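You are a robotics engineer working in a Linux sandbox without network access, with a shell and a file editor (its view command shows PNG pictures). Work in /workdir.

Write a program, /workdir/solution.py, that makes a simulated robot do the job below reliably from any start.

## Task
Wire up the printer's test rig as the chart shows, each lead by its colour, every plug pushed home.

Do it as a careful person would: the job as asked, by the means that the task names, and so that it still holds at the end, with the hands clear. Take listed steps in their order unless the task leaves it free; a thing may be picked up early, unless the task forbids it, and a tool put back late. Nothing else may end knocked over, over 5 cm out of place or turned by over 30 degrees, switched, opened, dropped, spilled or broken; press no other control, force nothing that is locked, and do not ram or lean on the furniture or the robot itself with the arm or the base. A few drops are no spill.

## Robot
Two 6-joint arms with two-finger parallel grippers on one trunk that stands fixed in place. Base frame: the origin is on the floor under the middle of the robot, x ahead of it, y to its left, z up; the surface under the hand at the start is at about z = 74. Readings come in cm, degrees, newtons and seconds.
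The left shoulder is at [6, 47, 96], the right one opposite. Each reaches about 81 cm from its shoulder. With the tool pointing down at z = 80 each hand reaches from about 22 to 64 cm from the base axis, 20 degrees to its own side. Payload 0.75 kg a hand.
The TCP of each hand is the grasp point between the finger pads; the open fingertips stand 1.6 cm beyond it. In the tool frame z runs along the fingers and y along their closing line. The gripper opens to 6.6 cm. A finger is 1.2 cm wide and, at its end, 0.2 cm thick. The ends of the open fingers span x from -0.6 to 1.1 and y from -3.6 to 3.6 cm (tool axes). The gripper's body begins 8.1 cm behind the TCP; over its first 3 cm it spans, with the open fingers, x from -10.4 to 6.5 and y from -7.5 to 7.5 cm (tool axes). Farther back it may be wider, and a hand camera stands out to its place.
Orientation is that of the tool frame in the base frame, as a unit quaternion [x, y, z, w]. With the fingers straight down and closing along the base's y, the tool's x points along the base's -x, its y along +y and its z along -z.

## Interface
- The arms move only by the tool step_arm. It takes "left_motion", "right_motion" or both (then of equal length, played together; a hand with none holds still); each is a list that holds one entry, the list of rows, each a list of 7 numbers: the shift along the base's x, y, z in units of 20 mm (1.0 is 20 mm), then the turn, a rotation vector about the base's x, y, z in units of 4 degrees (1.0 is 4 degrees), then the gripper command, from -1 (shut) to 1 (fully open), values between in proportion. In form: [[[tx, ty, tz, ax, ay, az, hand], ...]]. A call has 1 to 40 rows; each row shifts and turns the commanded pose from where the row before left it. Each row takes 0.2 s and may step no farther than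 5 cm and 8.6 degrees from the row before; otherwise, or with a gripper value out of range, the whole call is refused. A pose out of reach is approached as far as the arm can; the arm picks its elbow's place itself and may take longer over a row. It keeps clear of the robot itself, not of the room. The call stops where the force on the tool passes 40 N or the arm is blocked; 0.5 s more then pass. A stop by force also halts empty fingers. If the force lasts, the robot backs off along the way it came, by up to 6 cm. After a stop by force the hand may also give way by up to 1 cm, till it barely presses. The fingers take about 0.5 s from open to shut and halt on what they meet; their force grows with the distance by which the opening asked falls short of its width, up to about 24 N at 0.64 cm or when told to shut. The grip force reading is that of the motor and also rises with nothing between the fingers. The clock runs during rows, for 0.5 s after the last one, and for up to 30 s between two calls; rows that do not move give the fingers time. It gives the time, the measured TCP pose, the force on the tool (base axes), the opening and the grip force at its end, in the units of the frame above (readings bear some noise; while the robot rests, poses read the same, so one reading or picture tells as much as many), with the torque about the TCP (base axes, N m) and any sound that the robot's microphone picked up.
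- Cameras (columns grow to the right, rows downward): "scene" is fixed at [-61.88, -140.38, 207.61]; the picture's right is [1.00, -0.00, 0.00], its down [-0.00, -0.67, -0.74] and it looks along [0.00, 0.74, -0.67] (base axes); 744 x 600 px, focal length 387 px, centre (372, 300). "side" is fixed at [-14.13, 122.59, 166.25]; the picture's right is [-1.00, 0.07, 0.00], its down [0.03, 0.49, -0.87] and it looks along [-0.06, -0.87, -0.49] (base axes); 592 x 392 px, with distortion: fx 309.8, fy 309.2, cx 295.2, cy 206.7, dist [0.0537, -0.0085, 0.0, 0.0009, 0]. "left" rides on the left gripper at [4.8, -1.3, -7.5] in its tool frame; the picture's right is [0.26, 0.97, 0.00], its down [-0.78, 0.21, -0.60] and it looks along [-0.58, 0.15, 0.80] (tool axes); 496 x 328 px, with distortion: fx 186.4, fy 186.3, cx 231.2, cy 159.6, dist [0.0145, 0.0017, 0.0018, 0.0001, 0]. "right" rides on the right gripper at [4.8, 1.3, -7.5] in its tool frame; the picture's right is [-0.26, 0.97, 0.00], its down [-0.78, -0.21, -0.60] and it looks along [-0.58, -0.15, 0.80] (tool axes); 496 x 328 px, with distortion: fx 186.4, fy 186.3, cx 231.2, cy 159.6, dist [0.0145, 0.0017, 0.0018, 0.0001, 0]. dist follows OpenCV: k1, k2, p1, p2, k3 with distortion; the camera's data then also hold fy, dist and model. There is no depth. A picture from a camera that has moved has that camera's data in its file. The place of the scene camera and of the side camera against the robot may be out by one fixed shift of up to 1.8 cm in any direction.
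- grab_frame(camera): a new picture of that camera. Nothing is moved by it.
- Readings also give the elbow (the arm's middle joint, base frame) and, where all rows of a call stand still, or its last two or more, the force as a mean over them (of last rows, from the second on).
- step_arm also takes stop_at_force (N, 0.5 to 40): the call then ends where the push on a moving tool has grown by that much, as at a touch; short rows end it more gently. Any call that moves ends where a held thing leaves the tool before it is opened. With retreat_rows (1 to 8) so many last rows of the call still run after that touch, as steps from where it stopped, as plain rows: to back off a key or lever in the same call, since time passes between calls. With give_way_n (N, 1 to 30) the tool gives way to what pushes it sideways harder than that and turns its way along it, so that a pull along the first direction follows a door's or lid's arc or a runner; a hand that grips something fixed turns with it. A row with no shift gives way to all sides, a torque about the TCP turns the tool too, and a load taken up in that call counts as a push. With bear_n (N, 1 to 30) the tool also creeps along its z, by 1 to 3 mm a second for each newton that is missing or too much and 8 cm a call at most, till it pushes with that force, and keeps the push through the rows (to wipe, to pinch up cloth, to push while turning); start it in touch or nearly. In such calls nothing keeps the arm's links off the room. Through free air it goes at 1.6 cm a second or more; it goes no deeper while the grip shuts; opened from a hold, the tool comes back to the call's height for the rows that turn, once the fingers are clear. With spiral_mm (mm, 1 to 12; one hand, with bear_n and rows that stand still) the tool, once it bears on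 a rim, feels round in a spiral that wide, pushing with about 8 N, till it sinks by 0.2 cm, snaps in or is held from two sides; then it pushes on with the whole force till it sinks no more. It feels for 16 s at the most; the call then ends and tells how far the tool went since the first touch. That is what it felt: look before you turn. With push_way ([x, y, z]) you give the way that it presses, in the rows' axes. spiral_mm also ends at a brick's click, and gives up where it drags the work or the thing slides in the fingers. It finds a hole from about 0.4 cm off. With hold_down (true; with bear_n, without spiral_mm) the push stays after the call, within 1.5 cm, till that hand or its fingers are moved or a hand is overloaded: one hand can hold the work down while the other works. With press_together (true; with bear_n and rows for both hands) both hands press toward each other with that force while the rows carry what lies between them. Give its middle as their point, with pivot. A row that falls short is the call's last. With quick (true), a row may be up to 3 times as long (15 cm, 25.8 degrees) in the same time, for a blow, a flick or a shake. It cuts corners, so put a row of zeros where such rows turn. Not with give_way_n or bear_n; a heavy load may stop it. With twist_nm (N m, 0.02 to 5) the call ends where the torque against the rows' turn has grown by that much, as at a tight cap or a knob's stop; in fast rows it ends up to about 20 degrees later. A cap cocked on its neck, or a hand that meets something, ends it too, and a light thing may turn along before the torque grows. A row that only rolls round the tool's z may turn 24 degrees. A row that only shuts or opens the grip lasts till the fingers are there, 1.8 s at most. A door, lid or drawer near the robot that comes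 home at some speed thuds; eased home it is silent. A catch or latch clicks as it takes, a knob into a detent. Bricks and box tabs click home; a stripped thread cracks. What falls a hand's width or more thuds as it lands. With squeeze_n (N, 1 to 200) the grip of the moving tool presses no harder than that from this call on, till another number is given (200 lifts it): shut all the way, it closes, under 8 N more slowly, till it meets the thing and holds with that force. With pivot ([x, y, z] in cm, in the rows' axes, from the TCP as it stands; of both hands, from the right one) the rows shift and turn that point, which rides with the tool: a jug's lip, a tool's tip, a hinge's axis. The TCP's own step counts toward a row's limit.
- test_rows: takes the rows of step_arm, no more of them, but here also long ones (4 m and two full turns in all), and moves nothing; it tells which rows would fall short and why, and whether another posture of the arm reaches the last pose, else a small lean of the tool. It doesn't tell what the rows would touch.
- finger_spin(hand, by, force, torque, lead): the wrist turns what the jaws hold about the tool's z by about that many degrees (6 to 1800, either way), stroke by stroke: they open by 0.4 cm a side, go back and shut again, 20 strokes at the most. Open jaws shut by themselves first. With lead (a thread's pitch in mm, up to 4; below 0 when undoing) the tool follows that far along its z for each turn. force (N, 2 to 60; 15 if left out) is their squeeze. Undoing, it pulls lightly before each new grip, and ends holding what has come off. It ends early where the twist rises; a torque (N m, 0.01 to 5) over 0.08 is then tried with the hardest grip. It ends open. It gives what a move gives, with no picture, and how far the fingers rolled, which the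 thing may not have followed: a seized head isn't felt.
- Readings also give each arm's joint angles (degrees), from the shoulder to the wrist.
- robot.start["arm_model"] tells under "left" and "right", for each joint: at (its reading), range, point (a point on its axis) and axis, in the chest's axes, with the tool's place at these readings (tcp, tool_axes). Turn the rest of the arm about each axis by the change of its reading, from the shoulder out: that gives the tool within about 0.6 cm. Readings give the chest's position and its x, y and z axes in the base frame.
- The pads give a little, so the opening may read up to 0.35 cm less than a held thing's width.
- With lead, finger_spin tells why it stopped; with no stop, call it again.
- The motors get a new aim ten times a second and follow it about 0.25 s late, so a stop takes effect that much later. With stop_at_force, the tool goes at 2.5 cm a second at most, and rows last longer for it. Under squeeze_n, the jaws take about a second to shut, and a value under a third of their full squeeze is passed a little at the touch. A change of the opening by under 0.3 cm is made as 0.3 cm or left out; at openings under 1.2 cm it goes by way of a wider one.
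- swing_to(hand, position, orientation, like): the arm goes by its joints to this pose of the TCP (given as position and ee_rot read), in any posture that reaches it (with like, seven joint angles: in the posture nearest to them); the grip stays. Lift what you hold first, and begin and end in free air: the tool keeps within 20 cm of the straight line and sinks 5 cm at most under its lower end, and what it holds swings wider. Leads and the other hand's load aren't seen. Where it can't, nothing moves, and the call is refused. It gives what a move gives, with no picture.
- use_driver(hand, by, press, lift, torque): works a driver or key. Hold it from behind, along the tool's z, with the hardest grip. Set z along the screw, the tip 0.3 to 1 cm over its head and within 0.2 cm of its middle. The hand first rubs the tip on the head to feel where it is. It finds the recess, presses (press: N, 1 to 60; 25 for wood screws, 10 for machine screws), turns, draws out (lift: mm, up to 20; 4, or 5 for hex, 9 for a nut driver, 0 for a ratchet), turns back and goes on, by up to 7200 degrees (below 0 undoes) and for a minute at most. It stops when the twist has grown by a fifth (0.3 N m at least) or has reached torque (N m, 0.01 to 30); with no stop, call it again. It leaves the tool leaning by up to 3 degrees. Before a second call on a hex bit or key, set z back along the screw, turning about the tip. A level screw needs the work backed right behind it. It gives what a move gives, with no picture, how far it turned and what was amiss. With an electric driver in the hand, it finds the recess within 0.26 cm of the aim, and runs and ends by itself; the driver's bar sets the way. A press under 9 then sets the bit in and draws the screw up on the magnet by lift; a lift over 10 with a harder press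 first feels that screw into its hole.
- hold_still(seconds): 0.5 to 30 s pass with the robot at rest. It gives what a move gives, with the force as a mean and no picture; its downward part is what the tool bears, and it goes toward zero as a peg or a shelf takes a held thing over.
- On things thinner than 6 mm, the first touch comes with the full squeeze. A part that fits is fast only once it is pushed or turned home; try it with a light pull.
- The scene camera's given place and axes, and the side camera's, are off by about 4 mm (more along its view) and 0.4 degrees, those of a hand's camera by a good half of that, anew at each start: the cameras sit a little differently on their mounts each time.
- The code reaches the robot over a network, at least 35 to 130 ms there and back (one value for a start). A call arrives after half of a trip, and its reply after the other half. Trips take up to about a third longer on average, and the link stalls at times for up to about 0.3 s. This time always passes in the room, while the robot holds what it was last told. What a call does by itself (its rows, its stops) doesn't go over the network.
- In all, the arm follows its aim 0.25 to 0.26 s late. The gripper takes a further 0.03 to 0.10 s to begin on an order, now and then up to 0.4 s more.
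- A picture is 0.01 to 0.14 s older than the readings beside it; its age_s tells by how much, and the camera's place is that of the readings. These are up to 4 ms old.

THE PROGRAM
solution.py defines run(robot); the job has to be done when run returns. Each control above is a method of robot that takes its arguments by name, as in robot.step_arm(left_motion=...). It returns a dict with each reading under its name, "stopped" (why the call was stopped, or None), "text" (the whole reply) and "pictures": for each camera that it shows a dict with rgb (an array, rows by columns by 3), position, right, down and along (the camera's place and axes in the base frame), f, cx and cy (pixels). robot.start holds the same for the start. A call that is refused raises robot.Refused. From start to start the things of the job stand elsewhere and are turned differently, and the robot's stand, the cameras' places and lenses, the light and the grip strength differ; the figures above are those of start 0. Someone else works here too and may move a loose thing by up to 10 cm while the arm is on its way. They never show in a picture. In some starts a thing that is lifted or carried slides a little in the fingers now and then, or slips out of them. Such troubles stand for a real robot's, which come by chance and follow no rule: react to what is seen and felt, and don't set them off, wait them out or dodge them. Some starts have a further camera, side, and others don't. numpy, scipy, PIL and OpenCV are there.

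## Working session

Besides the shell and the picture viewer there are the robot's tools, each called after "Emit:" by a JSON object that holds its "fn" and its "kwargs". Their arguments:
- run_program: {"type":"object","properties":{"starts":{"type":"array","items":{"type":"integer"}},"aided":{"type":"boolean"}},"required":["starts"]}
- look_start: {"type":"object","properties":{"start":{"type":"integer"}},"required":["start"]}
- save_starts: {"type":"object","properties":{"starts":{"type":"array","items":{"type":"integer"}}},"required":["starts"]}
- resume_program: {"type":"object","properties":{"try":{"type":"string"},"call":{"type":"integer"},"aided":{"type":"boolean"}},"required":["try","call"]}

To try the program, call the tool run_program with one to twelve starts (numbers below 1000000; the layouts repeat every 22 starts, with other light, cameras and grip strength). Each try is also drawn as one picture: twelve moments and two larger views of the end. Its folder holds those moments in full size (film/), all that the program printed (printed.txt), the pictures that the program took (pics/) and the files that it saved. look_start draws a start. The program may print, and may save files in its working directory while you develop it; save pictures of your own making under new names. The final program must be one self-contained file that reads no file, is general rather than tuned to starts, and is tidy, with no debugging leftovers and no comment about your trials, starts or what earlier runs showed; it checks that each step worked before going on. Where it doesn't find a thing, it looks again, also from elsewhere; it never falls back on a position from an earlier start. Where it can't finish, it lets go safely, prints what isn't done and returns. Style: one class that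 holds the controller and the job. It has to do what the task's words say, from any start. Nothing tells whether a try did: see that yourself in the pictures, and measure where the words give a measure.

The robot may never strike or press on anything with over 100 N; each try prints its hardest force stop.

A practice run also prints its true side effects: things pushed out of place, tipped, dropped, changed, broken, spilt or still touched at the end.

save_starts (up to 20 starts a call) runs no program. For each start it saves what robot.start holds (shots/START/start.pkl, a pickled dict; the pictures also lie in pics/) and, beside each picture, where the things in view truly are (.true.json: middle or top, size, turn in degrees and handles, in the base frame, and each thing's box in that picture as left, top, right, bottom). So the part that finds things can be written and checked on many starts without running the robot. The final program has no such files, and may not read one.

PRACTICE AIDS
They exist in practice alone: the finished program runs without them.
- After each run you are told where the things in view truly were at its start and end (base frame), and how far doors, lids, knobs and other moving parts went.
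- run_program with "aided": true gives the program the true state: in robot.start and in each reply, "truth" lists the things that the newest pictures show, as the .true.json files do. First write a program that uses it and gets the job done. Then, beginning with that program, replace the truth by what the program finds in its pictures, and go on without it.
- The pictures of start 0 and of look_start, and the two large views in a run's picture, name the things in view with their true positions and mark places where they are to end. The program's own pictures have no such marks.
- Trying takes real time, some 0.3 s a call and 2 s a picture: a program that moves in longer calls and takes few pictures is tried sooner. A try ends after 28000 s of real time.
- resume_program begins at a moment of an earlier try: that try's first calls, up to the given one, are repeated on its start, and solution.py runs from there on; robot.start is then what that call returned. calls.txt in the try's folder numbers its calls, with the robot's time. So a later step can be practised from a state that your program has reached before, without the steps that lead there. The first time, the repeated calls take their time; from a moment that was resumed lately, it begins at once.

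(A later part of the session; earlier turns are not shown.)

```bash
cd /workdir; cat src/d_plug.py src/e_plan.py src/e_trace.py
```

```text
# ---------------------------------------------------------------- plugs in a picture

def block(start, end, width, height, bevel=0.0):
    corners = np.array(list(product((-1, 1), repeat=3)))
    half = np.array([end - start, width, height]) / 2
    return np.vstack([corners * (half - bevel * cut) for cut in 1 - np.eye(3)]) + (
        (start + end) / 2, 0, 0)


def rod(*rings):
    return np.array([(x, radius * np.cos(angle), radius * np.sin(angle))
                     for x, radius in rings for angle in np.arange(0, 360, 30) * DEG])


BODY = block(-1.19, 1.19, 1.58, 1.2, 0.14)
SLEEVE, STUB = rod((-1.2, 0.41), (-2.2, 0.27)), rod((-2.2, 0.25), (-3.4, 0.25))
TIPS = {'round': rod((1.2, 0.275), (2.2, 0.275)), 'flat': block(1.2, 2.1, 1.2, 0.45),
        'tall': block(1.2, 2.5, 1.2, 0.8)}
TIP = {colour: TIPS[SOCKETS[ends[0]][1]] for colour, ends in CHART.items()}
LEAD_LENGTH = 39.0  # from the middle of one plug to the middle of the other

# How far a plug may be from a guess at its pose, by where it is.
LYING = np.diag(np.r_[0.3, 0.3, 0.05, 2 * DEG, 2 * DEG, 8 * DEG] ** 2)
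RESTING = np.diag(np.r_[0.4, 0.4, 0.1, 4 * DEG, 4 * DEG, 8 * DEG] ** 2)
TILTED = np.diag(np.r_[0.4, 0.4, 0.25, 15 * DEG, 15 * DEG, 10 * DEG] ** 2)
HELD = np.diag(np.r_[0.12, 0.06, 0.1, 2 * DEG, 3 * DEG, 2 * DEG] ** 2)
SLIPPED = np.diag(np.r_[0.5, 0.06, 0.4, 2 * DEG, 12 * DEG, 2 * DEG] ** 2)
SEATED = np.diag(np.r_[0.3, 0.1, 0.05, DEG, 2 * DEG, 3 * DEG] ** 2)

CELL, STENCIL = 0.125, 34  # the bench map's cell size, and a plug stencil's radius in cells
MAP = np.dstack(np.meshgrid(np.arange(BENCH_EDGE, 0.1, CELL), np.arange(-50, 50, CELL), 0, indexing='ij'))
HANGING = np.clip(4.0 + 0.2 * MAP[..., 0], 0.3, SOCKET_HEIGHT)  # height of a plugged-in lead
TINTS = {'blue': (1, 0, -1, 160), 'green': (0.75, -1.5, 0.75, 160), 'red': (-1, 1, 0, 160),
         'yellow': (0, -1, 1, 160), 'black': (0.45, 0.35, 0.2, 0)}


def contrast(view, colour):
    """An image in which things of this colour are dark."""
    return np.maximum(cv2.transform(view.rgb, np.float32([TINTS[colour]])), 0)


def fit_plug(view, colour, guess, spread, reaches=(5, 4, 3, 2, 2)):
    """Fit a plug's outline. The guess and the twist's spread are in the rig frame."""
    def edges(to_camera):
        points, pixels, normals = outline(view.picture, to_camera, [BODY, SLEEVE, STUB])
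        keep = (points[:, 0] > -2.15) & in_sight(view.hidden, pixels)
        return points[keep], pixels[keep], normals[keep], np.full(keep.sum(), 0.6)

    fit = fit_edges(view.picture, contrast(view, colour),
                    lambda twist: view.to_camera @ moved(guess, twist), edges, spread, reaches)
    fit.pose = moved(guess, fit.twist)
    return fit


def fit_either(view, colour, guess, narrow, wide):
    """Fit a plug close to a guess, unless it fits clearly better farther from it."""
    close = fit_plug(view, colour, guess, narrow, (6, 5, 4, 3, 2, 2))
    if close.share > 0.9:
        return close
    far = fit_plug(view, colour, guess, wide, (9, 7, 5, 4, 3, 2, 2))
    return far if far.share > close.share + 0.12 and far.count > close.count else close


def from_above(view, image, height, outside=0):
    """An image of the view laid onto the map of the bench at a height."""
    local = apply(view.to_camera, MAP + np.multiply.outer(height, (0, 0, 1))).astype(np.float32)
    pixels = project(view.picture, local)
    pixels[(local[..., 2] < 3) | (np.linalg.norm(local, axis=2) > 2.1 * view.eye[2])] = -9
    return sample(image, pixels, outside)


def colour_maps(view, hanging=()):
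    """For each colour a map of the bench: 1 where it shows, -1 where not, 0 where hidden."""
    seen = (view.hidden == 0).astype(np.float32)
    red, green, blue = np.log(view.rgb + 8).transpose(2, 0, 1)
    features = np.dstack([red - green, green - blue, green])
    bench = from_above(view, np.dstack([features, seen]), 0)[::4, ::4]
    features -= np.median(bench[bench[..., 3] > 0.9, :3], 0)
    warm, lemon, light = features.transpose(2, 0, 1)
    margins = {
        'blue': np.minimum(-warm - lemon - 0.62, -lemon - 0.35),
        'green': np.minimum(-warm - 0.27, lemon + 0.2),
        'red': np.minimum(warm - 0.16 + 0.2 * np.minimum(light, 0), warm - lemon),
        'yellow': lemon - np.abs(warm) * 0.6 - 0.2 + 0.2 * np.minimum(light, 0)}
    neutral = 0.27 - np.abs(warm + 0.14) - np.abs(lemon + 0.22)
    coloured = cv2.dilate(np.max(list(margins.values()), 0), np.ones((9, 9)))
    thin_line = cv2.morphologyEx(light, cv2.MORPH_BLACKHAT, np.ones((5, 5))) - 0.17
    sheen = np.minimum((lemon - light + 0.14) / 2, neutral - 0.08)
    margins['black'] = np.maximum(np.minimum((lemon - light - 0.22) / 2, neutral),
                                  np.minimum(np.maximum(thin_line, sheen), -coloured))
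    maps = {}
    for colour, margin in margins.items():
        height = HANGING if colour in hanging else 0.6
        maps[colour] = from_above(view, np.clip(margin * 16, -1, 1) * seen, height)
        if colour == 'black':  # it cannot be told from the dark plank behind it
            maps[colour][MAP[..., 0] > height * view.eye[0] / view.eye[2] - 0.25] = 0
    return maps


def foreign(maps, colour):
    """A map of all the other leads, without the thin fringes of shadows."""
    others = np.max([shows for other, shows in maps.items() if other != colour], 0)
    return cv2.morphologyEx(others, cv2.MORPH_OPEN, cv2.getStructuringElement(cv2.MORPH_CROSS, (3, 3)))


def stencil(eye, plug):
    """Weights that match a plug's shadow on the map, as cast from the eye."""
    weights = np.zeros((2 * STENCIL + 1,) * 2, np.float32)
    for part, weight in ((STUB, 1.5), (SLEEVE, 2.0), (BODY, 1.0)):
        points = apply(plug, part)
        shadow = eye + (points - eye) * ((0.6 - eye[2]) / (points[:, 2:] - eye[2]))
        cells = np.rint((shadow - plug[:3, 3])[:, 1::-1] / CELL + STENCIL).astype(np.int32)
        cv2.fillConvexPoly(weights, cv2.convexHull(cells), weight)
    inside = (weights > 0).astype(np.uint8)
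    ring = cv2.dilate(inside, cv2.getStructuringElement(cv2.MORPH_ELLIPSE, (7, 7))) - inside
    return (weights / weights.sum() - ring / ring.sum()).astype(np.float32) / 2


def find_plugs(view, colour, maps):
    """The plugs of a colour that lie in a view, with a score from 0 to 1 for each."""
    disc = cv2.getStructuringElement(cv2.MORPH_ELLIPSE, (9, 9))
    bridged = np.maximum(cv2.morphologyEx(maps[colour], cv2.MORPH_CLOSE, disc), 0)
    shows = np.where(cv2.dilate(foreign(maps, colour), None) > 0, bridged, maps[colour])
    thick = cv2.blur(shows, (9, 9)) > 0.7
    padded = np.pad(shows, STENCIL + 4)
    yaws, found = np.arange(-180, 180, 10) * DEG, []
    for column, row, width, height, _ in cv2.connectedComponentsWithStats(np.uint8(thick))[2][1:]:
        if max(width, height) * CELL > 7:
            continue
        middle = MAP[row + height // 2, column + width // 2]
        window = padded[row:, column:][:height + 2 * STENCIL + 8, :width + 2 * STENCIL + 8]
        scores = np.array([cv2.matchTemplate(window, stencil(view.eye, lying(middle, yaw)),
                                             cv2.TM_CCORR) for yaw in yaws])
        while scores.max() > 0.38:
            index, down, across = np.unravel_index(scores.argmax(), scores.shape)
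            place = MAP[row, column, :2] + np.array([down - 4, across - 4]) * CELL
            fit = fit_plug(view, colour, lying(place, yaws[index]), LYING)
            found.append(SimpleNamespace(colour=colour, pose=fit.pose,
                                         score=(scores.max() + fit.share) / 2))
            scores[:, max(down - 10, 0):down + 11, max(across - 10, 0):across + 11] = 0
    return found


# ---------------------------------------------------------------- poses and rules of the job

PITCHES = np.radians((25, 30, 20, 35, 40, 15))  # how far the hand tips forward, best first
STEEP = np.radians((3, -10))  # further pitches, of no use at a socket
HIGH, LOW = 5.6, 1.8  # heights for carrying a plug over the other leads and under them
FREE = 0.15  # the most hindrance at which a plug is lifted
ROUNDS = 80
# Sweeps of the cameras over the bench: x, the places in y, height and pitch in degrees.
FRONT, BENDS = (-17, (6, 18.5, 31), 15, 5), (-19, (31, 18.5, 6), 11.5, -28)
OUTSKIRTS = [(-24, (10, 25, 40), 15, 5), (-12, (38, 25, 12), 15, 5)]
# A lead's bend on its way up and down again: how far toward the plugs, and how high.
HOIST, LOWER = [(0, 5), (-1, 11), (3, 18), (9, 25)], [(14, 24), (18, 19), (13, 16), (8, 13), (3, 8), (0, 0.4)]
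AIMS = [(0, -0.03), (0, -0.08), (0, -0.22), (0, 0.15), (0.2, -0.05), (-0.2, -0.05)]
WIGGLE = [(0, 0, -0.12), (0, 0.15, 0), (0, 0, 0.08), (0, -0.15, 0), (0, 0, -0.05)]
PLUG_CLOUD = np.array(list(product(np.linspace(-1.2, 2.2, 7), np.linspace(-0.75, 0.75, 4), [0.55])))
SEATED_CLOUD = np.r_[PLUG_CLOUD, BODY, SLEEVE]
CABLE_CLOUD = np.array([(-2.2 - x, x * y, -0.15 * x) for x in (1, 2) for y in (-0.4, 0, 0.4)])


def heading(frame):
    return np.arctan2(frame[1, 0], frame[0, 0])


def apart(first, second):
    return np.linalg.norm((first - second)[:3, 3])


def lying(position, yaw=0.0):
    return pose((*position[:2], 0.6), turn('Z', yaw))


def upright(plug):
    """The pose without its roll."""
    return pose(plug[:3, 3], turn('ZY', heading(plug), -np.arcsin(plug[2, 0])))


def gripped(plug):
    """A plug's pose in the tool frame once the closing fingers have squared and centred it."""
    return pose(plug[:3, 3] * (1, 0, 1), turn('Y', np.arctan2(-plug[2, 0], plug[0, 0])))


def at_socket(socket, depth=None):
    """A plug's pose with its tip that deep in a socket; pushed home if no depth is given."""
    y, shape = SOCKETS[socket]
    return pose((HOME if depth is None else depth - TIPS[shape][:, 0].max(), y, SOCKET_HEIGHT))


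def grip_pose(place, pitch, skew=0.0):
    """The tool with its fingertips low beside a plug or cable, but clear of the bench."""
    tool = hand_pose((0, 0, 0), pitch, skew)
    tips = apply(tool, FINGER[0][:2])
    tool = upright(place) @ moved(tool, (-0.1, 0, -0.48) - np.r_[tips.mean(0)[:2], tips[:, 2].min()])
    return moved(tool, (0, 0, max(0.05 - apply(tool, FINGER[0][:2])[:, 2].min(), 0)))


def raised(tool, distance):
    """The tool drawn back along the fingers' leading edge, where they sweep nothing."""
    return tool @ pose(distance * np.array([-0.34, 0, -0.94]))


def clearance(tool, gap, points):
    """How far points stay outside the wedge of the two fingers."""
    x, y, z = apply(inverse(tool), points).T
    up = 1.64 - z
    return np.max([-up, -0.2 - 0.37 * up - x, x - 0.78 - 0.25 * up,
                   np.abs(y) - gap / 2 - 0.21 - 0.435 * up], 0).min(initial=np.inf)


def cable_path(first, second):
    """Roughly where a lead's cable runs between its plugs."""
    share = np.linspace(0, 1, 30)[:, None]
    blend = np.hstack([count * share ** k * (1 - share) ** (3 - k)
                       for k, count in enumerate((1, 3, 3, 1))])
    for handle in range(26, 0, -2):
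        path = blend @ np.r_[apply(first, [(0, 0, 0), (-handle, 0, 0)]),
                             apply(second, [(-handle, 0, 0), (0, 0, 0)])]
        if np.linalg.norm(np.diff(path, axis=0), axis=1).sum() < LEAD_LENGTH:
            break
    return path


def burial(path, plug):
    """How much a cable along a path would be in the way of gripping a plug."""
    distance = np.linalg.norm(path[:, :2] - plug[:2, 3], axis=1).min()
    width = np.interp(plug[0, 3], (-12, -5, -3), (2.3, 2.8, 4.0))
    return np.exp(-(distance / width) ** 4) * np.interp(plug[0, 3], (-14, -6), (1.0, 2.5))


def crossing(plug, y, partner):
    """How nearly a plug that is taken to y would pass its partner and twist the lead."""
    side = 1 if plug.socket == CHART[plug.colour][0] else -1
    return np.interp((y - partner[1, 3]) * side, (0, 2.5, 5), (8, 3, 0))


def on_map(shows, points):
    return sample(shows, (points[..., :2] - MAP[0, 0, :2])[..., ::-1] / CELL, 0)


def clutter(shows, plug, along, across):
    """The share of a patch of bench, given in a plug's frame, that a map shows as taken."""
    patch = np.dstack(np.meshgrid(np.linspace(*along, 14), np.linspace(*across, 14), 0))
    return (on_map(shows, apply(plug, patch)) > 0).mean()


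def swept(shows, start, end):
    """The share of taken bench on the straight way of the fingertips between two tool poses."""
    start, end = apply(start, (0.3, 0, 1)), apply(end, (0.3, 0, 1))
    way = (end - start)[:2]
    return clutter(shows, lying(start, np.arctan2(way[1], way[0])), (0, np.hypot(*way) + 1), (-1, 1))


def handles(plug, shows):
    """Where a plug can be gripped, by the length from its middle: body, sleeve and cable."""
    places = {0: plug, 2: plug @ pose((-2.0, 0, 0))}
    place = moved(lying(apply(plug, (-2.4, 0, 0)), heading(plug)), (0, 0, -0.1))
    for length in range(3, 12):
        rays = {bend: place @ pose((0, 0, 0), turn('Z', bend)) for bend in np.arange(-0.5, 0.51, 0.1)}
        scores = {bend: clutter(shows, ray, (-2.2, -0.5), (-0.15, 0.15)) - 0.4 * abs(bend)
                  for bend, ray in rays.items()}
        if max(scores.values()) < 0.15:
            break
        place = places[length] = rays[max(scores, key=scores.get)] @ pose((-1.0, 0, 0))
    return places


def in_socket(plug):
    return apart(plug.pose, at_socket(plug.socket)) < 1.5


def cheapest(options, extra, complaint):
    """The best of some (cost, option) pairs; the slow extra cost is asked only where it counts."""
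    best, choice = np.inf, None
    for cost, option in sorted(options, key=lambda entry: entry[0]):
        if cost < best and (total := cost + extra(option)) < best:
            best, choice = total, option
    if choice is None:
        raise RuntimeError(complaint)
    return choice


# ---------------------------------------------------------------- leads that lie across each other

def hairpin(left, right):
    """The frame of a loose lead: between its plugs, and pointing as they do."""
    return lying((left + right)[:2, 3] / 2, heading(left + right))


def trace(shows, left, right):
    """Points about 0.5 cm apart along a loose lead, drawn to where a map shows its cable."""
    angles = np.linspace(0, np.pi, 17)
    bend = np.c_[-16.8 - 2.5 * np.sin(angles), 2.5 * np.cos(angles), 0 * angles]
    bend = apply(hairpin(left, right), bend)
    path = np.r_[np.linspace(left[:3, 3], bend[0], 34), bend[1:-1],
                 np.linspace(bend[-1], right[:3, 3], 34)][:, :2]
    for reach, smoothing in ((2.2, 3.0), (0.7, 1.5)):
        path[2:-2] = cv2.blur(path, (1, 5))[2:-2]
        normals = np.gradient(path, axis=0)[:, ::-1] * (1, -1)
        normals /= np.hypot(*normals.T)[:, None]
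        offsets = np.arange(-reach, reach + 0.01, 0.05)
        grid = path[:, None] + normals[:, None] * offsets[:, None]
        score = cv2.GaussianBlur(np.maximum(on_map(shows, grid), 0), (0, 0), 4, sigmaY=smoothing)
        path = grid[np.arange(len(path)), (score - 0.02 * offsets ** 2).argmax(1)]
    return path


def meetings(first, second):
    """The indices along two paths at which they cross."""
    first, second = first @ (1, 1j), second @ (1, 1j)
    along, across, gap = np.diff(first)[:, None], np.diff(second), second[:-1] - first[:-1, None]
    shares = [(gap.conj() * way).imag / ((along.conj() * across).imag + 1e-9)
              for way in (across, along)]
    return np.argwhere((np.floor(shares) == 0).all(0))


def interruption(photo, path, index):
    """How much a cable's colour at a point differs from that before and after it."""
    tints = on_map(photo, cv2.resize(path[max(index - 4, 0):index + 6], (2, 40))[None])[0]
    return np.min([np.linalg.norm(tints[12:28] - side.mean(0), axis=1)
                   for side in (tints[:8], tints[-8:])], 0).max()


def underpasses(photo, paths):
    """For each crossing of two leads: the lower one, the upper one and the index on the lower."""
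    return [(lower, upper, i) for lower, upper in permutations(paths, 2)
            for i, k in meetings(paths[lower], paths[upper])
            if interruption(photo, paths[lower], i) > 1.5 * interruption(photo, paths[upper], k) + 0.2]


def destination(colour):
    return np.mean([SOCKETS[socket][0] for socket in CHART[colour]])


def parting(first, second):
    """How far apart two leads are to end; what ties them together does harm if that is far."""
    return abs(destination(first) - destination(second))
```

```bash
cd /workdir; cat src/f_cls.py; cat dev/spy.py dev/e9.py dev/mk.sh dev/sum.sh dev/ed.py
```

```text
class Wiring:
    """Controls both arms and does the job. A step that fails raises RuntimeError."""

    def __init__(self, robot):
        self.robot, self.reading = robot, robot.start
        self.chest = pose(robot.start['chest position'], np.transpose(robot.start['chest axes']))
        self.arms = {}
        for index, hand in enumerate(SIDES):
            picture = robot.start['pictures'][hand]
            axes = np.transpose([picture[key] for key in ('right', 'down', 'along')])
            camera = pose(picture['position'], Rotation.from_matrix(axes).as_matrix())
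            arm = self.arms[hand] = SimpleNamespace(
                model=robot.start['arm_model'][hand], gap=OPEN, held=None,
                camera=inverse(self.read_pose(hand)) @ camera,
                errors=4 + 24 * index + np.arange(24))
            arm.rest = self.joints(hand)
            self.reset_aim(hand)
        self.forget_rig()
        self.seated, self.plugs, self.maps, self.underpasses = set(), [], {}, []
        self.photo = np.zeros(MAP.shape, np.float32)
        self.failures, self.shifts, self.pushes = Counter(), Counter(), Counter()
        self.last_colour, self.random = None, np.random.default_rng(0)

    # ------------------------------------------------------------ where the hands are

    def forget_rig(self):
        """Reset the Kalman filter over the rig's place and the errors of both arms."""
        arm = np.r_[JOINT_ERROR, SHOULDER_ERROR, TOOL_ERROR, DRIFT]
        self.spread = np.diag(np.r_[4.0, 8.0, 0.4, 1.5 * DEG, arm, arm] ** 2)
        self.error = np.zeros(len(self.spread))

    def read_pose(self, hand):
        rotation = Rotation.from_quat(self.reading[hand + '_ee_rot']).as_matrix()
        return pose(self.reading[hand + '_position'], rotation)

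    def joints(self, hand):
        angles = np.radians(self.reading[hand + '_joint angles'])[JOINTS]
        goal = inverse(self.chest) @ self.read_pose(hand)
        return solve_joints(partial(forward, self.arms[hand].model), goal, angles)[0]

    def estimate(self, hand, angles):
        """The tool's true pose in the rig frame, and how joints and filter state move it."""
        tool, jacobian = forward(self.arms[hand].model, angles)
        tool = moved(self.chest @ tool, -SEARCH_ORIGIN)
        carried = np.eye(6)
        carried[:3, 3:] = np.cross(np.eye(3), tool[:3, 3]).T
        effect = np.zeros((6, len(self.error)))
        effect[:, :4] = carried[:, [0, 1, 2, 5]]
        effect[:, self.arms[hand].errors] = np.c_[
            jacobian, carried, np.kron(np.eye(2), tool[:3, :3]), np.eye(6)]
        return moved(tool, effect @ self.error), jacobian, effect

    def tool(self, hand):
        return self.estimate(hand, self.joints(hand))[0]

    def leeway(self, hand, *goals):
        """The degrees that the joints have to spare at the worst pose; below 0 if out of reach."""
        spare = 10.0
        for goal in goals:
            angles, solved = solve_joints(partial(self.estimate, hand), goal, self.arms[hand].rest)
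            _, shoulder, elbow, forearm, wrist, roll = angles / DEG
            spare = min(spare, 66.5 - shoulder, elbow - 10, 168 - elbow, 75 - abs(forearm),
                        wrist - 14, 118 - wrist, 170 - abs(roll)) if solved else -1.0
            if spare < 0:
                break
        return spare

    # ------------------------------------------------------------ moving

    def reset_aim(self, hand):
        """Take as the commanded pose the one under which the arm rests where it is."""
        arm, angles = self.arms[hand], self.joints(hand)
        arm.slack = np.zeros(6)
        command = angles + SAG * forward(arm.model, angles)[1][2]
        arm.aim = self.chest @ forward(arm.model, command)[0]

    def rows_to(self, hand, goal, speed=3.0):
        """Rows that take the commanded pose to a goal in the base frame."""
        arm = self.arms[hand]
        twist, arm.aim = twist_to(goal, arm.aim), goal
        count = 1 + int(max(np.linalg.norm(twist[:3]) / speed,
                            np.linalg.norm(twist[3:]) / (8 * DEG)))
        step = np.r_[twist[:3] / 2, twist[3:] / (4 * DEG)] / count
        return [[*step.tolist(), 2 * arm.gap / OPEN - 1]] * count

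    def play(self, motions):
        """Run each hand's rows, and two more in which the hands come to rest."""
        length = max(map(len, motions.values())) + 2
        motions = {hand: rows + [[0.0] * 6 + rows[-1][6:]] * (length - len(rows))
                   for hand, rows in motions.items()}
        for first in range(0, length, 40):
            self.reading = self.robot.step_arm(**{
                hand + '_motion': [rows[first:first + 40]] for hand, rows in motions.items()})
            if self.reading['stopped'] or 'out of reach' in self.reading['text']:
                for hand in motions:
                    self.reset_aim(hand)
                break

    def move(self, paths, speed=3.0, force=None):
        """Take each hand through its poses, allowing for the sag and friction of its joints.

        With a force (N), the hand may be in touch with something, and the joints are wound up
        so that the fingertips push toward the rig that hard.
        """
        motions, plans = {}, {}
        for hand, path in paths.items():
            arm, rows = self.arms[hand], []
            angles, slack = self.joints(hand), arm.slack
            for goal in path:
                before = angles, slack
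                angles, solved = solve_joints(partial(self.estimate, hand), goal, angles)
                if not solved:
                    raise RuntimeError(f'a pose is out of the {hand} hand\'s reach')
                jacobian = forward(arm.model, angles)[1]
                slack = np.clip(slack + 6 * (angles - before[0]), -DEAD_BAND, DEAD_BAND)
                command = angles + slack + SAG * jacobian[2]
                if force is not None:
                    wrench = np.r_[1, 0, 0, np.cross(goal[:3, 2] * 1.4, (1, 0, 0))] * force / 100
                    wind = jacobian.T @ wrench / STIFFNESS
                    command += wind * WIND_UP / max(abs(wind[0]), WIND_UP)
                rows += self.rows_to(hand, self.chest @ forward(arm.model, command)[0], speed)
            motions[hand], plans[hand] = rows, (self.read_pose(hand), *before, angles + slack)
        self.play(motions)
        for hand, (start, angles, slack, wanted) in plans.items():
            arm, now = self.arms[hand], self.joints(hand)
            arm.slack = np.clip(slack + 6 * (now - angles), -DEAD_BAND, DEAD_BAND)
            if force is None and not self.reading['stopped']:
                arm.aim = moved(arm.aim, 0.7 * forward(arm.model, now)[1] @ (now + arm.slack - wanted))
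            travel = np.linalg.norm(twist_to(self.read_pose(hand), start) * (1, 1, 1, 15, 15, 15))
            keep, drift = np.exp(-travel / 12), arm.errors[-6:]
            self.error[drift] *= keep
            self.spread[drift] *= keep
            self.spread[:, drift] *= keep
            self.spread[drift, drift] += (1 - keep ** 2) * DRIFT ** 2
        if self.reading['stopped'] and force is None:
            raise RuntimeError(f'a move was stopped ({self.reading["stopped"]})')

    def settle(self, hand, goal, tolerance, tries=3):
        """Move slowly to a pose, and again while the hand rests farther off than the tolerance."""
        for _ in range(tries):
            self.move({hand: [goal]}, 1.0)
            error = twist_to(self.tool(hand), goal)[:3]
            if error[2] > 0.75:
                raise RuntimeError('the fingers came down on something')
            if (np.abs(error) < tolerance).all():
                break

    def set_gap(self, hand, gap):
        """Open or shut the fingers, and return the opening that they come to."""
        self.arms[hand].gap = gap
        self.play({hand: self.rows_to(hand, self.arms[hand].aim)})
        return self.reading[hand + '_finger_gap']

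    # ------------------------------------------------------------ looking

    def snap(self, hand):
        picture = self.robot.grab_frame(camera=hand)['pictures'][hand]
        rgb = cv2.GaussianBlur(picture['rgb'].astype(np.float32), (0, 0), 0.7)
        gap = self.reading[hand + '_finger_gap']
        hidden = cover(picture, inverse(self.arms[hand].camera), fingers(gap), 4)
        return SimpleNamespace(picture=picture, rgb=rgb, grey=rgb.mean(2), gap=gap, hidden=hidden,
                               maps=None)

    def look(self, hand, search=False):
        """Take a hand picture, and correct the hand's pose by the rig's edges in it."""
        view, camera = self.snap(hand), self.arms[hand].camera
        tool, _, effect = self.estimate(hand, self.joints(hand))
        spread = effect @ self.spread @ effect.T + np.diag((DRIFT / 4) ** 2)

        def place(twist):
            return inverse(moved(tool, twist) @ camera)

        plugs = [at_socket(socket) for socket in self.seated]
        if self.arms[hand].held is not None:
            plugs.append(tool @ self.arms[hand].held)
        bare = SimpleNamespace(picture=view.picture, hidden=view.hidden | cover(
            view.picture, place(np.zeros(6)),
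            [apply(plug, part) for plug in plugs for part in (BODY, SLEEVE, TIPS['tall'])], 2))
        guesses = rig_guesses(view, place, spread) if search else [np.zeros(6)]
        fit = max((fit_edges(view.picture, view.grey, place, partial(rig_edges, bare), spread,
                             (6, 5, 4, 3, 2, 2), guess) for guess in guesses),
                  key=lambda fit: fit.share ** 2 * fit.count)
        view.fixed = fit.share > 0.88 and fit.count > 90 if search else (
            fit.share > 0.6 and fit.count > 20)
        if view.fixed:
            gain = self.spread @ effect.T @ np.linalg.inv(spread)
            self.error += gain @ fit.twist
            self.spread -= gain @ (spread - fit.spread) @ gain.T
            tool = moved(tool, fit.twist)
        view.fit, view.tool = fit, tool
        view.eye, view.to_camera = (tool @ camera)[:3, 3], inverse(tool @ camera)
        return view

    def calibrate_cameras(self):
        """Find how each camera sits on its hand, from the open fingers against the bench."""
        twists = {hand: [] for hand in SIDES}
        for y in (14, 19, 24, 29, 22, 16):
            self.move({hand: [hand_pose((-16, y * side, 15), -10 * DEG)]
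                       for hand, side in SIDES.items()})
            for hand, arm in self.arms.items():
                fit = fit_mount(self.snap(hand), arm.camera)
                if fit.share > 0.75:
                    twists[hand].append(fit.twist)
            if min(map(len, twists.values())) >= 3:
                break
        for hand, arm in self.arms.items():
            if twists[hand]:
                arm.camera = moved(arm.camera, np.median(twists[hand], 0))

    def find_rig(self):
        """Search until both hands have seen the rig and have confirmed it from nearer by."""
        for x, y, z in ((-14, 0, 20), (-16, 7, 22), (-16, -7, 22), (-10, 3, 17), (-20, 0, 26)):
            self.forget_rig()
            self.move({hand: [hand_pose((x, y + 15 * side, z), 22 * DEG)]
                       for hand, side in SIDES.items()})
            lost = [hand for hand in SIDES if not self.look(hand, search=True).fixed]
            if len(lost) == 2 or not all(self.look(hand, search=True).fixed for hand in lost):
                continue
            self.move({hand: [self.station(hand, -11, 19, 12, 15)] for hand in SIDES})
            if all(self.look(hand).fit.share > 0.8 for hand in SIDES):
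                return
        self.forget_rig()
        raise RuntimeError('the rig is nowhere to be seen')

    def station(self, hand, x, y, z, pitch_degrees):
        """A pose on the hand's own side, with y counted from between the rig and the robot."""
        poses = [hand_pose((x, out * SIDES[hand] + self.error[1] / 2, z), pitch_degrees * DEG)
                 for out in np.linspace(y, 20, 12)]
        return next((tool for tool in poses if self.leeway(hand, tool) > 1), poses[-1])


import pickle as _pickle, sys as _sys, time as _time
np.set_printoptions(precision=2, suppress=True, linewidth=200)
_U = np.r_[1, 1, 1, DEG, DEG, DEG]
_fit_plug = fit_plug
def fit_plug(view, colour, guess, *a, **k):
    f = _fit_plug(view, colour, guess, *a, **k); who = _sys._getframe(1).f_code.co_name
    if who != '<genexpr>': view.rec['plugs'].append((colour, f.pose, f.share, who, guess))
    if who in ('pick_up', 'fit_either', 'find_proud_plug'): print(f"       fit {colour} {f.share:.2f} {f.count} tw {f.twist/_U} at {_p(f.pose)}")
    return f
_under = underpasses
def underpasses(*a):
    r = _under(*a); print('P X', *[f'{u[:3]}/{l[:3]}{i // 2}' for l, u, i in r]); return r
ROUNDS = 32
def _p(F): return f"{F[:3,3]} ypr {Rotation.from_matrix(F[:3,:3]).as_euler('ZYX',degrees=True).round(1)}"
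def _s(F): return f"({F[0,3]:.0f},{F[1,3]:.0f},{heading(F)/DEG:.0f})"
class Spy(Wiring):
    def __init__(s, robot):
        s.log = []; s.moves = []; s.calls = 0; s.truth = robot.start.get('truth'); s.job = None
        class R:
            def __getattr__(_, k):
                f = getattr(robot, k)
                if k in ('start', 'Refused'): return f
                def g(**kw):
                    r = f(**kw); s.calls += 1; s.truth = r.get('truth') or s.truth; return r
                return g
        super().__init__(R())
    def look(s, hand, *a, **k):
        v = super().look(hand, *a, **k); f = v.fit; tag = _sys._getframe(1).f_code.co_name
        v.rec = dict(tag=tag, cam=hand, pic={k: v.picture[k] for k in v.picture.keys()}, tool=v.tool, camera=s.arms[hand].camera.copy(), gap=v.gap, fit=vars(f), truth=s.truth, error=s.error.copy(), plugs=[], held=s.arms[hand].held, call=s.calls, seated=set(s.seated))
        s.log.append(v.rec)
        if tag != 'survey' or not v.fixed: print(f"     [{len(s.log)-1}] {tag} {hand[0]} rig {f.share:.2f} {f.count} {f.twist/_U}")
        return v
    def play(s, motions, **k):
        super().play(motions, **k); fr = _sys._getframe(1); force = fr.f_locals.get('force'); who = fr.f_back.f_back.f_code.co_name if fr.f_code.co_name == 'move' else 'gap'
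        for h in motions:
            a = s.arms[h]; q = s.joints(h); s.moves.append(dict(h=h, who=who, force=force, q=q, c=solve_joints(partial(forward, a.model), inverse(s.chest) @ a.aim, q)[0], J=forward(a.model, q)[1], W=np.r_[s.reading[h + '_wrist_force'], s.reading[h + '_moment']], call=s.calls, rows=len(motions[h]), t=s.reading['t'], held=a.held is not None))
        x = [l for l in s.reading['text'].split('\n') if not l.startswith(('left_', 'right_', 'right j', 'left j', 'chest', 't:', 'stops so'))]
        if x: print('      !!', [l[:230] for l in x])
    def move(s, paths, speed=3.0, force=None):
        try: super().move(paths, speed, force)
        finally:
            who = _sys._getframe(1).f_code.co_name
            for h, p in paths.items():
                if len(paths) > 1: break
                e = twist_to(s.tool(h), p[-1]) / _U; H = s.arms[h].held; x = ''
                if H is not None and s.job and who in ('plug_in', 'push_home', 'slide'):
                    x = f"tip {apply(s.tool(h) @ H, (TIP[s.job.colour][:,0].max(), 0, 0)) - (0, SOCKETS[s.job.socket][0], SOCKET_HEIGHT)}"
                if who == 'slide' and force > 2 and not s.heard: s.F = force; s.heard = s.reading.get('heard')
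                print(f"         {who} F{force} err {e[:3]} {e[3:].round(1)} f {s.reading[h+'_wrist_force']} g {s.reading[h+'_finger_gap']} {x}")
    def set_gap(s, hand, gap):
        g = super().set_gap(hand, gap); print('       gap', gap, g); return g
    def push_home(s, *a):
        s.heard = None; s.F = 0; r = super().push_home(*a); print(f"P {'IN' if r else 'miss'}{s.F}{'' if s.heard or not r else '(silent)'}"); return r
    def survey(s, *a, **k):
        was = set(s.seated); super().survey(*a, **k)
        if was - s.seated: print('P UNSEATED', was - s.seated)
        print(f"S [{len(s.log)-1}] call {s.calls} t {s.reading['t']:.0f}", ' '.join(f"{p.colour[:3]}{_s(p.pose)}{p.score*100:.0f}" for p in sorted(s.plugs, key=lambda p: -p.pose[1, 3])))
        if len(s.plugs) + len(s.seated) < 10: print('P lost', 10 - len(s.plugs) - len(s.seated))
    def take_step(s, plug, avoid):
        s.job = plug; print(f"J {plug.colour[:3]}{_s(plug.pose)}>{plug.socket.replace(' ','')}{'' if avoid is None else ' aside'}"); return super().take_step(plug, avoid)
    def pick_up(s, plug, grip):
        h = s.hindrance(plug.colour, plug.pose); print(f"P {grip.hand[0]}{grip.pitch/DEG:.0f}" + (f" len{grip.length}" if grip.length else '') + (f" skew{grip.skew}" if grip.skew else '') + (f" h{h:.2f}" if h > .05 else ''))
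        w = super().pick_up(plug, grip)
        if not 1.42 < w < 1.55: print(f"P w{w}")
        return w
    def choose_bend(s, paths, colours, chance):
        g = super().choose_bend(paths, colours, chance); print('P HOIST', g.colour, g.hand[0], _s(g.tool), 'lane', _s(g.down[-1] @ inverse(g.tool) @ hairpin(*s.loose_ends(g.colour)))); return g
    def roll_over(s, *a): print('P ROLL'); return super().roll_over(*a)
    def lay_down(s, hand, spot, height):
        print(f"L {'lay' if height > 3 else 'drag'}{_s(spot)}"); return super().lay_down(hand, spot, height)
    def save(s):
        _pickle.dump(s.moves, open('moves.pkl', 'wb'))
        _pickle.dump(s.log, open('log.pkl', 'wb')); _pickle.dump({k: v for k, v in s.robot.start.items() if k != 'pictures'}, open('start.pkl', 'wb'))
def run(robot):
    w = Spy(robot)
    try: w.run()
    finally:
        w.save(); print('END seated', len(w.seated), 'failures', dict(w.failures), 't', w.reading['t']); print(' ' * 2500)
#!/bin/bash
cd /workdir && cat src/[a-y]_*.py dev/spy.py dev/$1.py > solution.py && python3 -m py_compile solution.py
#!/bin/bash
for r in "$@"; do for d in /workdir/runs/$r; do echo -n "== $(basename $d): "; grep -E "^(J|L|P |Setb|END|Not|Stop|Trace|[A-Za-z]*Error)|^S \[|!!.*(limit|thud|left the)" $d/printed.txt | sed -E 's/^S \[([0-9]+)\].*/|\1/; s/^[JLP] //; s/.*limit at ([0-9]+) N.*/STOP\1/; s/.*!!.*thud.*/THUD/; s/.*!!.*left the tool.*/LEFT/; s/Setback: (the )?/✗ /; s/ \(stopped in.*//' | tr '\n' ' '; echo; done; done
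def edit(p,*pairs):
    p='/workdir/'+p; s=open(p).read()
    for a,b in pairs:
        if isinstance(a,tuple):
            i=s.index(a[0]); j=s.index(a[1],i) if a[1] else len(s); s=s[:i]+b+s[j:]
        else:
            assert s.count(a)==1,(a,s.count(a)); s=s.replace(a,b)
    open(p,'w').write(s)
```

```bash
cd /workdir; ls runs | tail -30; dev/sum.sh '019_start13' '019_start36' '019_start0' '019_start15'; cat dev/t_top.py; cat dev/t_off.py
```

```text
016_start35
016_start37
016_start38
016_start39
017_start0
017_start12
017_start13
017_start15
017_start16
017_start7
018_start0
018_start12
018_start13
018_start15
018_start7
019_start0
019_start12
019_start13
019_start15
019_start16
019_start2
019_start28
019_start3
019_start30
019_start36
019_start40
019_start7
020_start0
020_start13
020_start15
== 019_start13: |15 X yel/gre27 yel/gre32 bla/gre16 gre/bla27 HOIST green r (-28,0,113) lane (-7,-9,9) |28 X red/gre19 red/gre26 bla/yel4 bla/yel10 gre/bla16 |34 red(-7,-27,-23)>HEAT r25 STOP40 IN17 |44 red(-9,-30,-65)>HEATER r25 IN17 |54 gre(-8,-14,-0)>EMOTOR r25 len2 h1.09 w0.17 drag(-10,-11,8) |62 gre(-9,-11,14)>EMOTOR r25 IN17 |74 yel(-6,-0,13)>FAN aside r25 lay(-8,-11,-18) |82 gre(-13,-4,91)>E r40 IN9 |92 blu(-6,26,-10)>X l20 IN13 |102 yel(-8,4,21)>FANPORT aside r30 ✗ fingers came down on something. |110 yel(-8,4,22)>FANPORT aside r35 lay(-14,12,42) |118 blu(-5,29,54)>XMOTOR l25 IN17 |128 bla(-21,7,84)>24VSUPPLY l25 len2 h0.24 w0.2 drag(-17,19,46) |136 bla(-19,9,131)>24VSUPPLY r25 len5 h0.45 w0.17 drag(-14,4,25) |144 bla(-21,9,72)>24VSUPPLY l25 IN17 |154 bla(-6,16,102)>POWER l25 len4 h0.26 ✗ fingers missed the black plug. |162 bla(-6,16,97)>POWER l30 len4 h0.44 ✗ fingers missed the black plug. |170 bla(-7,17,99)>POWER l15 len4 h0.66 ✗ fingers missed the black plug. |178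 bla(-7,17,95)>POWER l20 len3 h0.49 w0.09 drag(-6,12,46) |186 bla(-6,13,64)>POWER l35 ✗ black plug does not sit right in the fingers. lay(-16,20,46) |195 bla(-1,28,0)>24VSUPPLY aside ✗ black plug cannot be got at. |201 bla(-16,18,81)>POWER l25 w1.1 ROLL |209 bla(-18,17,49)>POWER l25 w1.1 ROLL UNSEATED {'E'} |217 lost 1 bla(-19,17,42)>POWER l25 w1.07 ROLL |225 yel(-3,-1,-44)>FAN aside l30 h0.09 lay(-11,-11,-46) |233 gre(-7,-5,-38)>E l25 len9 h0.91 w0.17 drag(-6,-2,-33) UNSEATED {'E MOTOR'} |241 gre(-3,-14,-31)>EMOTOR r25 len2 h0.43 w0.2 drag(-6,-15,-33) |249 gre(-6,-15,-40)>EMOTOR r25 len2 h1.07 w0.17 drag(-6,-18,-35) |257 gre(-7,-16,-46)>EMOTOR r25 len2 h1.24 w0.17 drag(-8,-19,-42) |265 yel(-11,-11,-93)>FAN aside l40 h0.18 drag(-8,-10,-46) |273 gre(-7,-14,-36)>EMOTOR r15 len6 h1.38 w0.29 drag(-8,-17,-33) |281 gre(-9,-15,-45)>EMOTOR r25 len2 h1.18 w0.23 drag(-11,-14,-36) |289 gre(-11,-14,-35)>EMOTOR r25 len2 h1.06 w0.12 drag(-10,-17,-30) |297 gre(-10,-16,-52)>EMOTOR r25 len2 h0.82 w0.14 drag(-11,-13,-37) |305 Not done: the green lead is not plugged into E. Not done: the green lead is not plugged into E MOTOR. Not done: the yellow lead is not plugged into FAN PORT. Not done: the yellow lead is not plugged into FAN. Not done: the black lead is not plugged into POWER. END seated 5 failures {'FAN PORT': 1, 'POWER': 0, '24 V SUPPLY': 1} t 1274.3 
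== 019_start36: |15 X yel/bla9 |21 gre(-11,-14,-7)>EMOTOR r25 IN13 |31 yel(-6,0,-7)>FAN aside l25 lay(-16,-16,-46) |39 gre(-8,-7,31)>E l25 IN17 |49 yel(-6,5,8)>FANPORT l25 IN13 |59 red(-4,-30,-9)>HEATER aside r25 lay(-6,-33,-14) |67 yel(-14,-15,-56)>FAN l20 len10 h0.40 w0.13 drag(-17,-16,-46) |75 yel(-15,-14,-49)>FAN l20 len7 h0.49 w0.1 drag(-16,-17,-42) |83 yel(-14,-15,-50)>FAN l20 len8 h0.43 w0.1 drag(-17,-16,-45) |91 yel(-15,-14,-50)>FAN l20 len9 h0.54 w0.13 drag(-14,-18,-42) |99 gre(-1,-16,0)>EMOTOR aside ✗ green plug cannot be got at. |105 yel(-12,-15,-37)>FAN l25 len4 h0.99 w0.33 drag(-12,-18,-34) |113 yel(-13,-16,-43)>FAN l25 len4 h0.77 w0.33 drag(-14,-19,-41) |121 yel(-13,-16,-46)>FAN l20 len11 h0.32 w0.2 drag(-16,-18,-43) |129 yel(-13,-15,-44)>FAN l20 len11 h0.80 w0.2 drag(-16,-18,-40) |137 yel(-13,-15,-40)>FAN l25 len4 h0.91 w0.43 drag(-14,-18,-36) |145 gre(-1,-16,0)>EMOTOR aside ✗ green plug cannot be got at. |151 yel(-14,-16,-43)>FAN r25 len5 h0.65 w0.26 drag(-16,-19,-43) ✗ a lead is caught. |159 yel(-13,-16,-34)>FAN l25 len9 h0.86 w0.17 drag(-16,-20,-35) |167 yel(-14,-15,-31)>FAN r15 len4 h0.77 w0.3 drag(-16,-18,-31) UNSEATED {'E'} |175 gre(-3,-4,28)>E l25 skew-0.3 IN13 |185 blu(-8,19,28)>X l25 IN9 |195 blu(-10,23,48)>XMOTOR l25 IN13 |205 yel(-14,-17,-43)>FAN l20 len10 h0.57 w0.17 drag(-17,-20,-43) |213 gre(-1,-16,0)>EMOTOR aside ✗ green plug cannot be got at. |219 yel(-13,-15,-17)>FAN l20 len9 h0.44 w0.17 drag(-14,-19,-26) |227 yel(-12,-15,-6)>FAN r25 len5 h0.43 w0.26 drag(-11,-12,2) |235 yel(-11,-12,5)>FAN r25 IN13 |245 red(-4,-25,-6)>HEAT r25 lay(-17,-4,46) |253 red(-5,-33,-42)>HEATER r25 len3 w0.3 drag(-8,-32,-35) |261 red(-14,-4,71)>HEAT l20 IN17 |271 red(-8,-32,-60)>HEATER r30 IN17 |281 bla(-14,4,4)>24VSUPPLY l20 IN13 |291 Not done: the black lead is not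 plugged into POWER. END seated 9 failures {'FAN': 0, 'E MOTOR': 3} t 1179.3 
== 019_start0: |15 X yel/gre9 gre/yel15 gre/yel28 gre/yel34 HOIST green r (-29,-5,109) lane (-7,-13,26) |28 X yel/gre2 yel/gre32 yel/gre37 |34 bla(-5,8,31)>POWER l25 IN13 |44 blu(-3,29,9)>X aside l25 lay(-6,21,-14) |52 bla(-6,14,19)>24VSUPPLY l25 IN13 |62 blu(-6,21,-18)>X l35 skew0.3 IN13 |72 blu(-4,31,57)>XMOTOR l25 len9 w0.24 drag(-6,25,38) |80 blu(-7,26,43)>XMOTOR l25 len3 h0.23 w0.32 drag(-6,23,25) |88 blu(-6,23,32)>XMOTOR l30 IN9 |98 gre(-11,-15,-23)>E aside r25 len4 h0.15 w0.32 drag(-16,-11,-7) |106 red(-6,-28,7)>HEAT r20 IN17 |116 yel(-8,-4,72)>FAN aside r25 len6 h0.70 w0.24 drag(-8,0,46) |124 red(-8,-23,-59)>HEATER r25 IN13 |134 yel(-7,0,57)>FAN r25 len4 w0.26 drag(-8,3,46) |142 gre(-9,-13,17)>EMOTOR r25 IN13 |152 gre(-18,-2,62)>E r20 len7 h0.86 w0.28 drag(-16,-5,37) |160 gre(-18,-3,78)>E r25 h0.32 drag(-14,-3,46) |168 gre(-14,-3,59)>E r40 skew0.3 miss9 miss9 ✗ green plug does not sit right in the fingers. lay(-6,-9,20) |181 gre(-6,-9,19)>E r40 IN13 |191 yel(-7,3,61)>FAN r25 IN17 |201 yel(-17,-1,70)>FANPORT r25 STOP40 STOP40 IN17(silent) UNSEATED {'FAN PORT'} |211 yel(-2,-9,-0)>FANPORT r25 h0.32 IN13 |219 END seated 10 failures {'E': 1} t 976.0 
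== 019_start15: |15 X bla/yel18 yel/bla29 HOIST black l (-28,16,-127) lane (-8,16,-9) |28 X bla/yel23 blu/bla11 blu/bla23 yel/blu27 bla/blu27 |34 gre(-9,-7,-26)>E l25 IN13 |44 red(-4,-19,-12)>HEAT aside r25 lay(-17,0,46) |52 gre(-10,-12,-41)>EMOTOR r25 IN13 |62 red(-5,-24,-12)>HEATER r25 IN17 |72 red(-15,-6,67)>HEAT r25 len2 h0.15 w0.18 drag(-11,-6,41) |80 red(-11,-6,45)>HEAT l25 skew-0.3 IN13 |90 blu(-10,29,19)>XMOTOR aside l25 lay(-8,33,22) |98 bla(-7,22,9)>24VSUPPLY l20 len6 h0.49 w0.3 drag(-11,27,20) |106 blu(-11,27,21)>X aside l25 len3 h0.47 w0.25 drag(-10,21,1) |114 bla(-9,20,-20)>24VSUPPLY l15 len3 h0.29 w0.36 drag(-8,17,-22) |122 bla(-8,16,-30)>24VSUPPLY l20 IN17 |132 bla(-11,12,-106)>POWER l25 h0.12 IN17 |142 yel(-13,4,-66)>FAN l25 lay(-12,-16,-46) |150 yel(-5,5,17)>FANPORT l25 lay(-16,8,39) |158 yel(-15,8,40)>FANPORT r40 IN13 |168 yel(-12,-18,-45)>FAN r25 len2 h0.26 w0.13 drag(-8,-18,-28) |176 yel(-8,-18,-34)>FAN r15 IN13 |186 blu(-9,20,8)>X l25 IN13 |196 blu(-9,32,60)>XMOTOR l30 IN13 |206 END seated 10 failures {} t 888.8 
# top-down mosaic: t_top.py cols scale x0,x1,y0,y1 run:i0-i1 ...
from lib import *
def top(L,idx,box,res,h=0.35):
    x0,x1,y0,y1=box; G=np.dstack(np.meshgrid(np.arange(x1,x0,-res),np.arange(y1,y0,-res),h,indexing='ij')); out=np.zeros(G.shape,np.uint8); best=np.full(G.shape[:2],1e9)
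    for i in idx:
        v=mkview(L[i]); loc=apply(v.to_camera,G); px=project(v.picture,loc); d=np.linalg.norm(loc,axis=2)
        ok=(sample((v.hidden==0).astype(np.float32),px,0)>.9)&(loc[...,2]>2)&(d<best)
        im=cv2.remap(v.picture['rgb'],*px.astype(np.float32).transpose(2,0,1),cv2.INTER_CUBIC); out[ok]=im[ok]; best[ok]=d[ok]
    return out
if __name__=='__main__':
    ims=[]
    for a in sys.argv[4:]:
        r,i=a.split(':')[:2]; i=list(map(int,i.split('-'))); i=range(i[0],i[1]+1) if len(i)>1 else range(i[0]-5,i[0]+1); box=list(map(float,sys.argv[3].split(','))); dy=float((a.split(':')+[0])[2]); box[2]+=dy; box[3]+=dy
        ims.append(top(load(r),i,box,1/float(sys.argv[2])))
    mont(ims,int(sys.argv[1]),'/workdir/v/a.png',[a[4:] for a in sys.argv[4:]])
# offline replay of surveys + planning
from lib import *
exec(compile(open('/workdir/src/f_cls.py').read()+open('/workdir/src/g_job.py').read(),'cls','exec'))
_s=lambda F:f"({F[0,3]:.0f},{F[1,3]:.0f},{heading(F)/DEG:.0f})"
def offline(r,idx,L=None,n=6):
    L=L or load(r); st=pickle.load(open(f'/workdir/runs/{r}/start.pkl','rb')); st['pictures']=shot(0)['pictures']
    w=Wiring(SimpleNamespace(start=st)); it=iter(L[idx-n+1:idx+1]); w.error=L[idx]['error']; w.seated=set(L[idx].get('seated',()))
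    w.move=lambda *a,**k:None; w.look=lambda h:mkview(next(it)); was=set(w.seated); w.survey(*{6:[],12:[BENDS],18:OUTSKIRTS}[n]); w.gone=was-w.seated; return w
if __name__=='__main__':
  for r in runs(sys.argv[1]):
    L=load(r); S=[i for i,l in enumerate(L) if l['tag']=='survey'][5::6]
    for i in S[::int(sys.argv[2])]:
        t=time.time(); w=offline(r,i,L); t1=time.time()
        if not w.plugs: print(r,i,'none',len(w.seated),w.gone); continue
        p,av=w.choose_plug(); ways=w.ways_in(p.socket); g=w.choose_grip(p,ways); w.arms[g.hand].held=inverse(g.tool)@p.pose; t2=time.time()
        sp=_s(w.choose_spot(p,g,ways,av)) if av is not None or not g.direct else ''
        print(r[4:],i,'lost',10-len(w.seated)-len(w.plugs),w.gone or '','min %.2f'%min(q.score for q in w.plugs),p.colour,_s(p.pose),p.socket,'aside'*(av is not None),g.hand[0],round(g.pitch/DEG),g.length,g.skew,'h%.2f'%w.hindrance(p.colour,p.pose),sp,'%.0f/%.0f/%.0f s'%(t1-t,t2-t1,time.time()-t2))
```

```bash
cd /workdir/dev; python3 t_top.py 3 14 -30,2,-35,10 019_start36:31 019_start36:39 019_start36:49 019_start36:67 019_start36:137 019_start36:227
```

```text
(no output)
```

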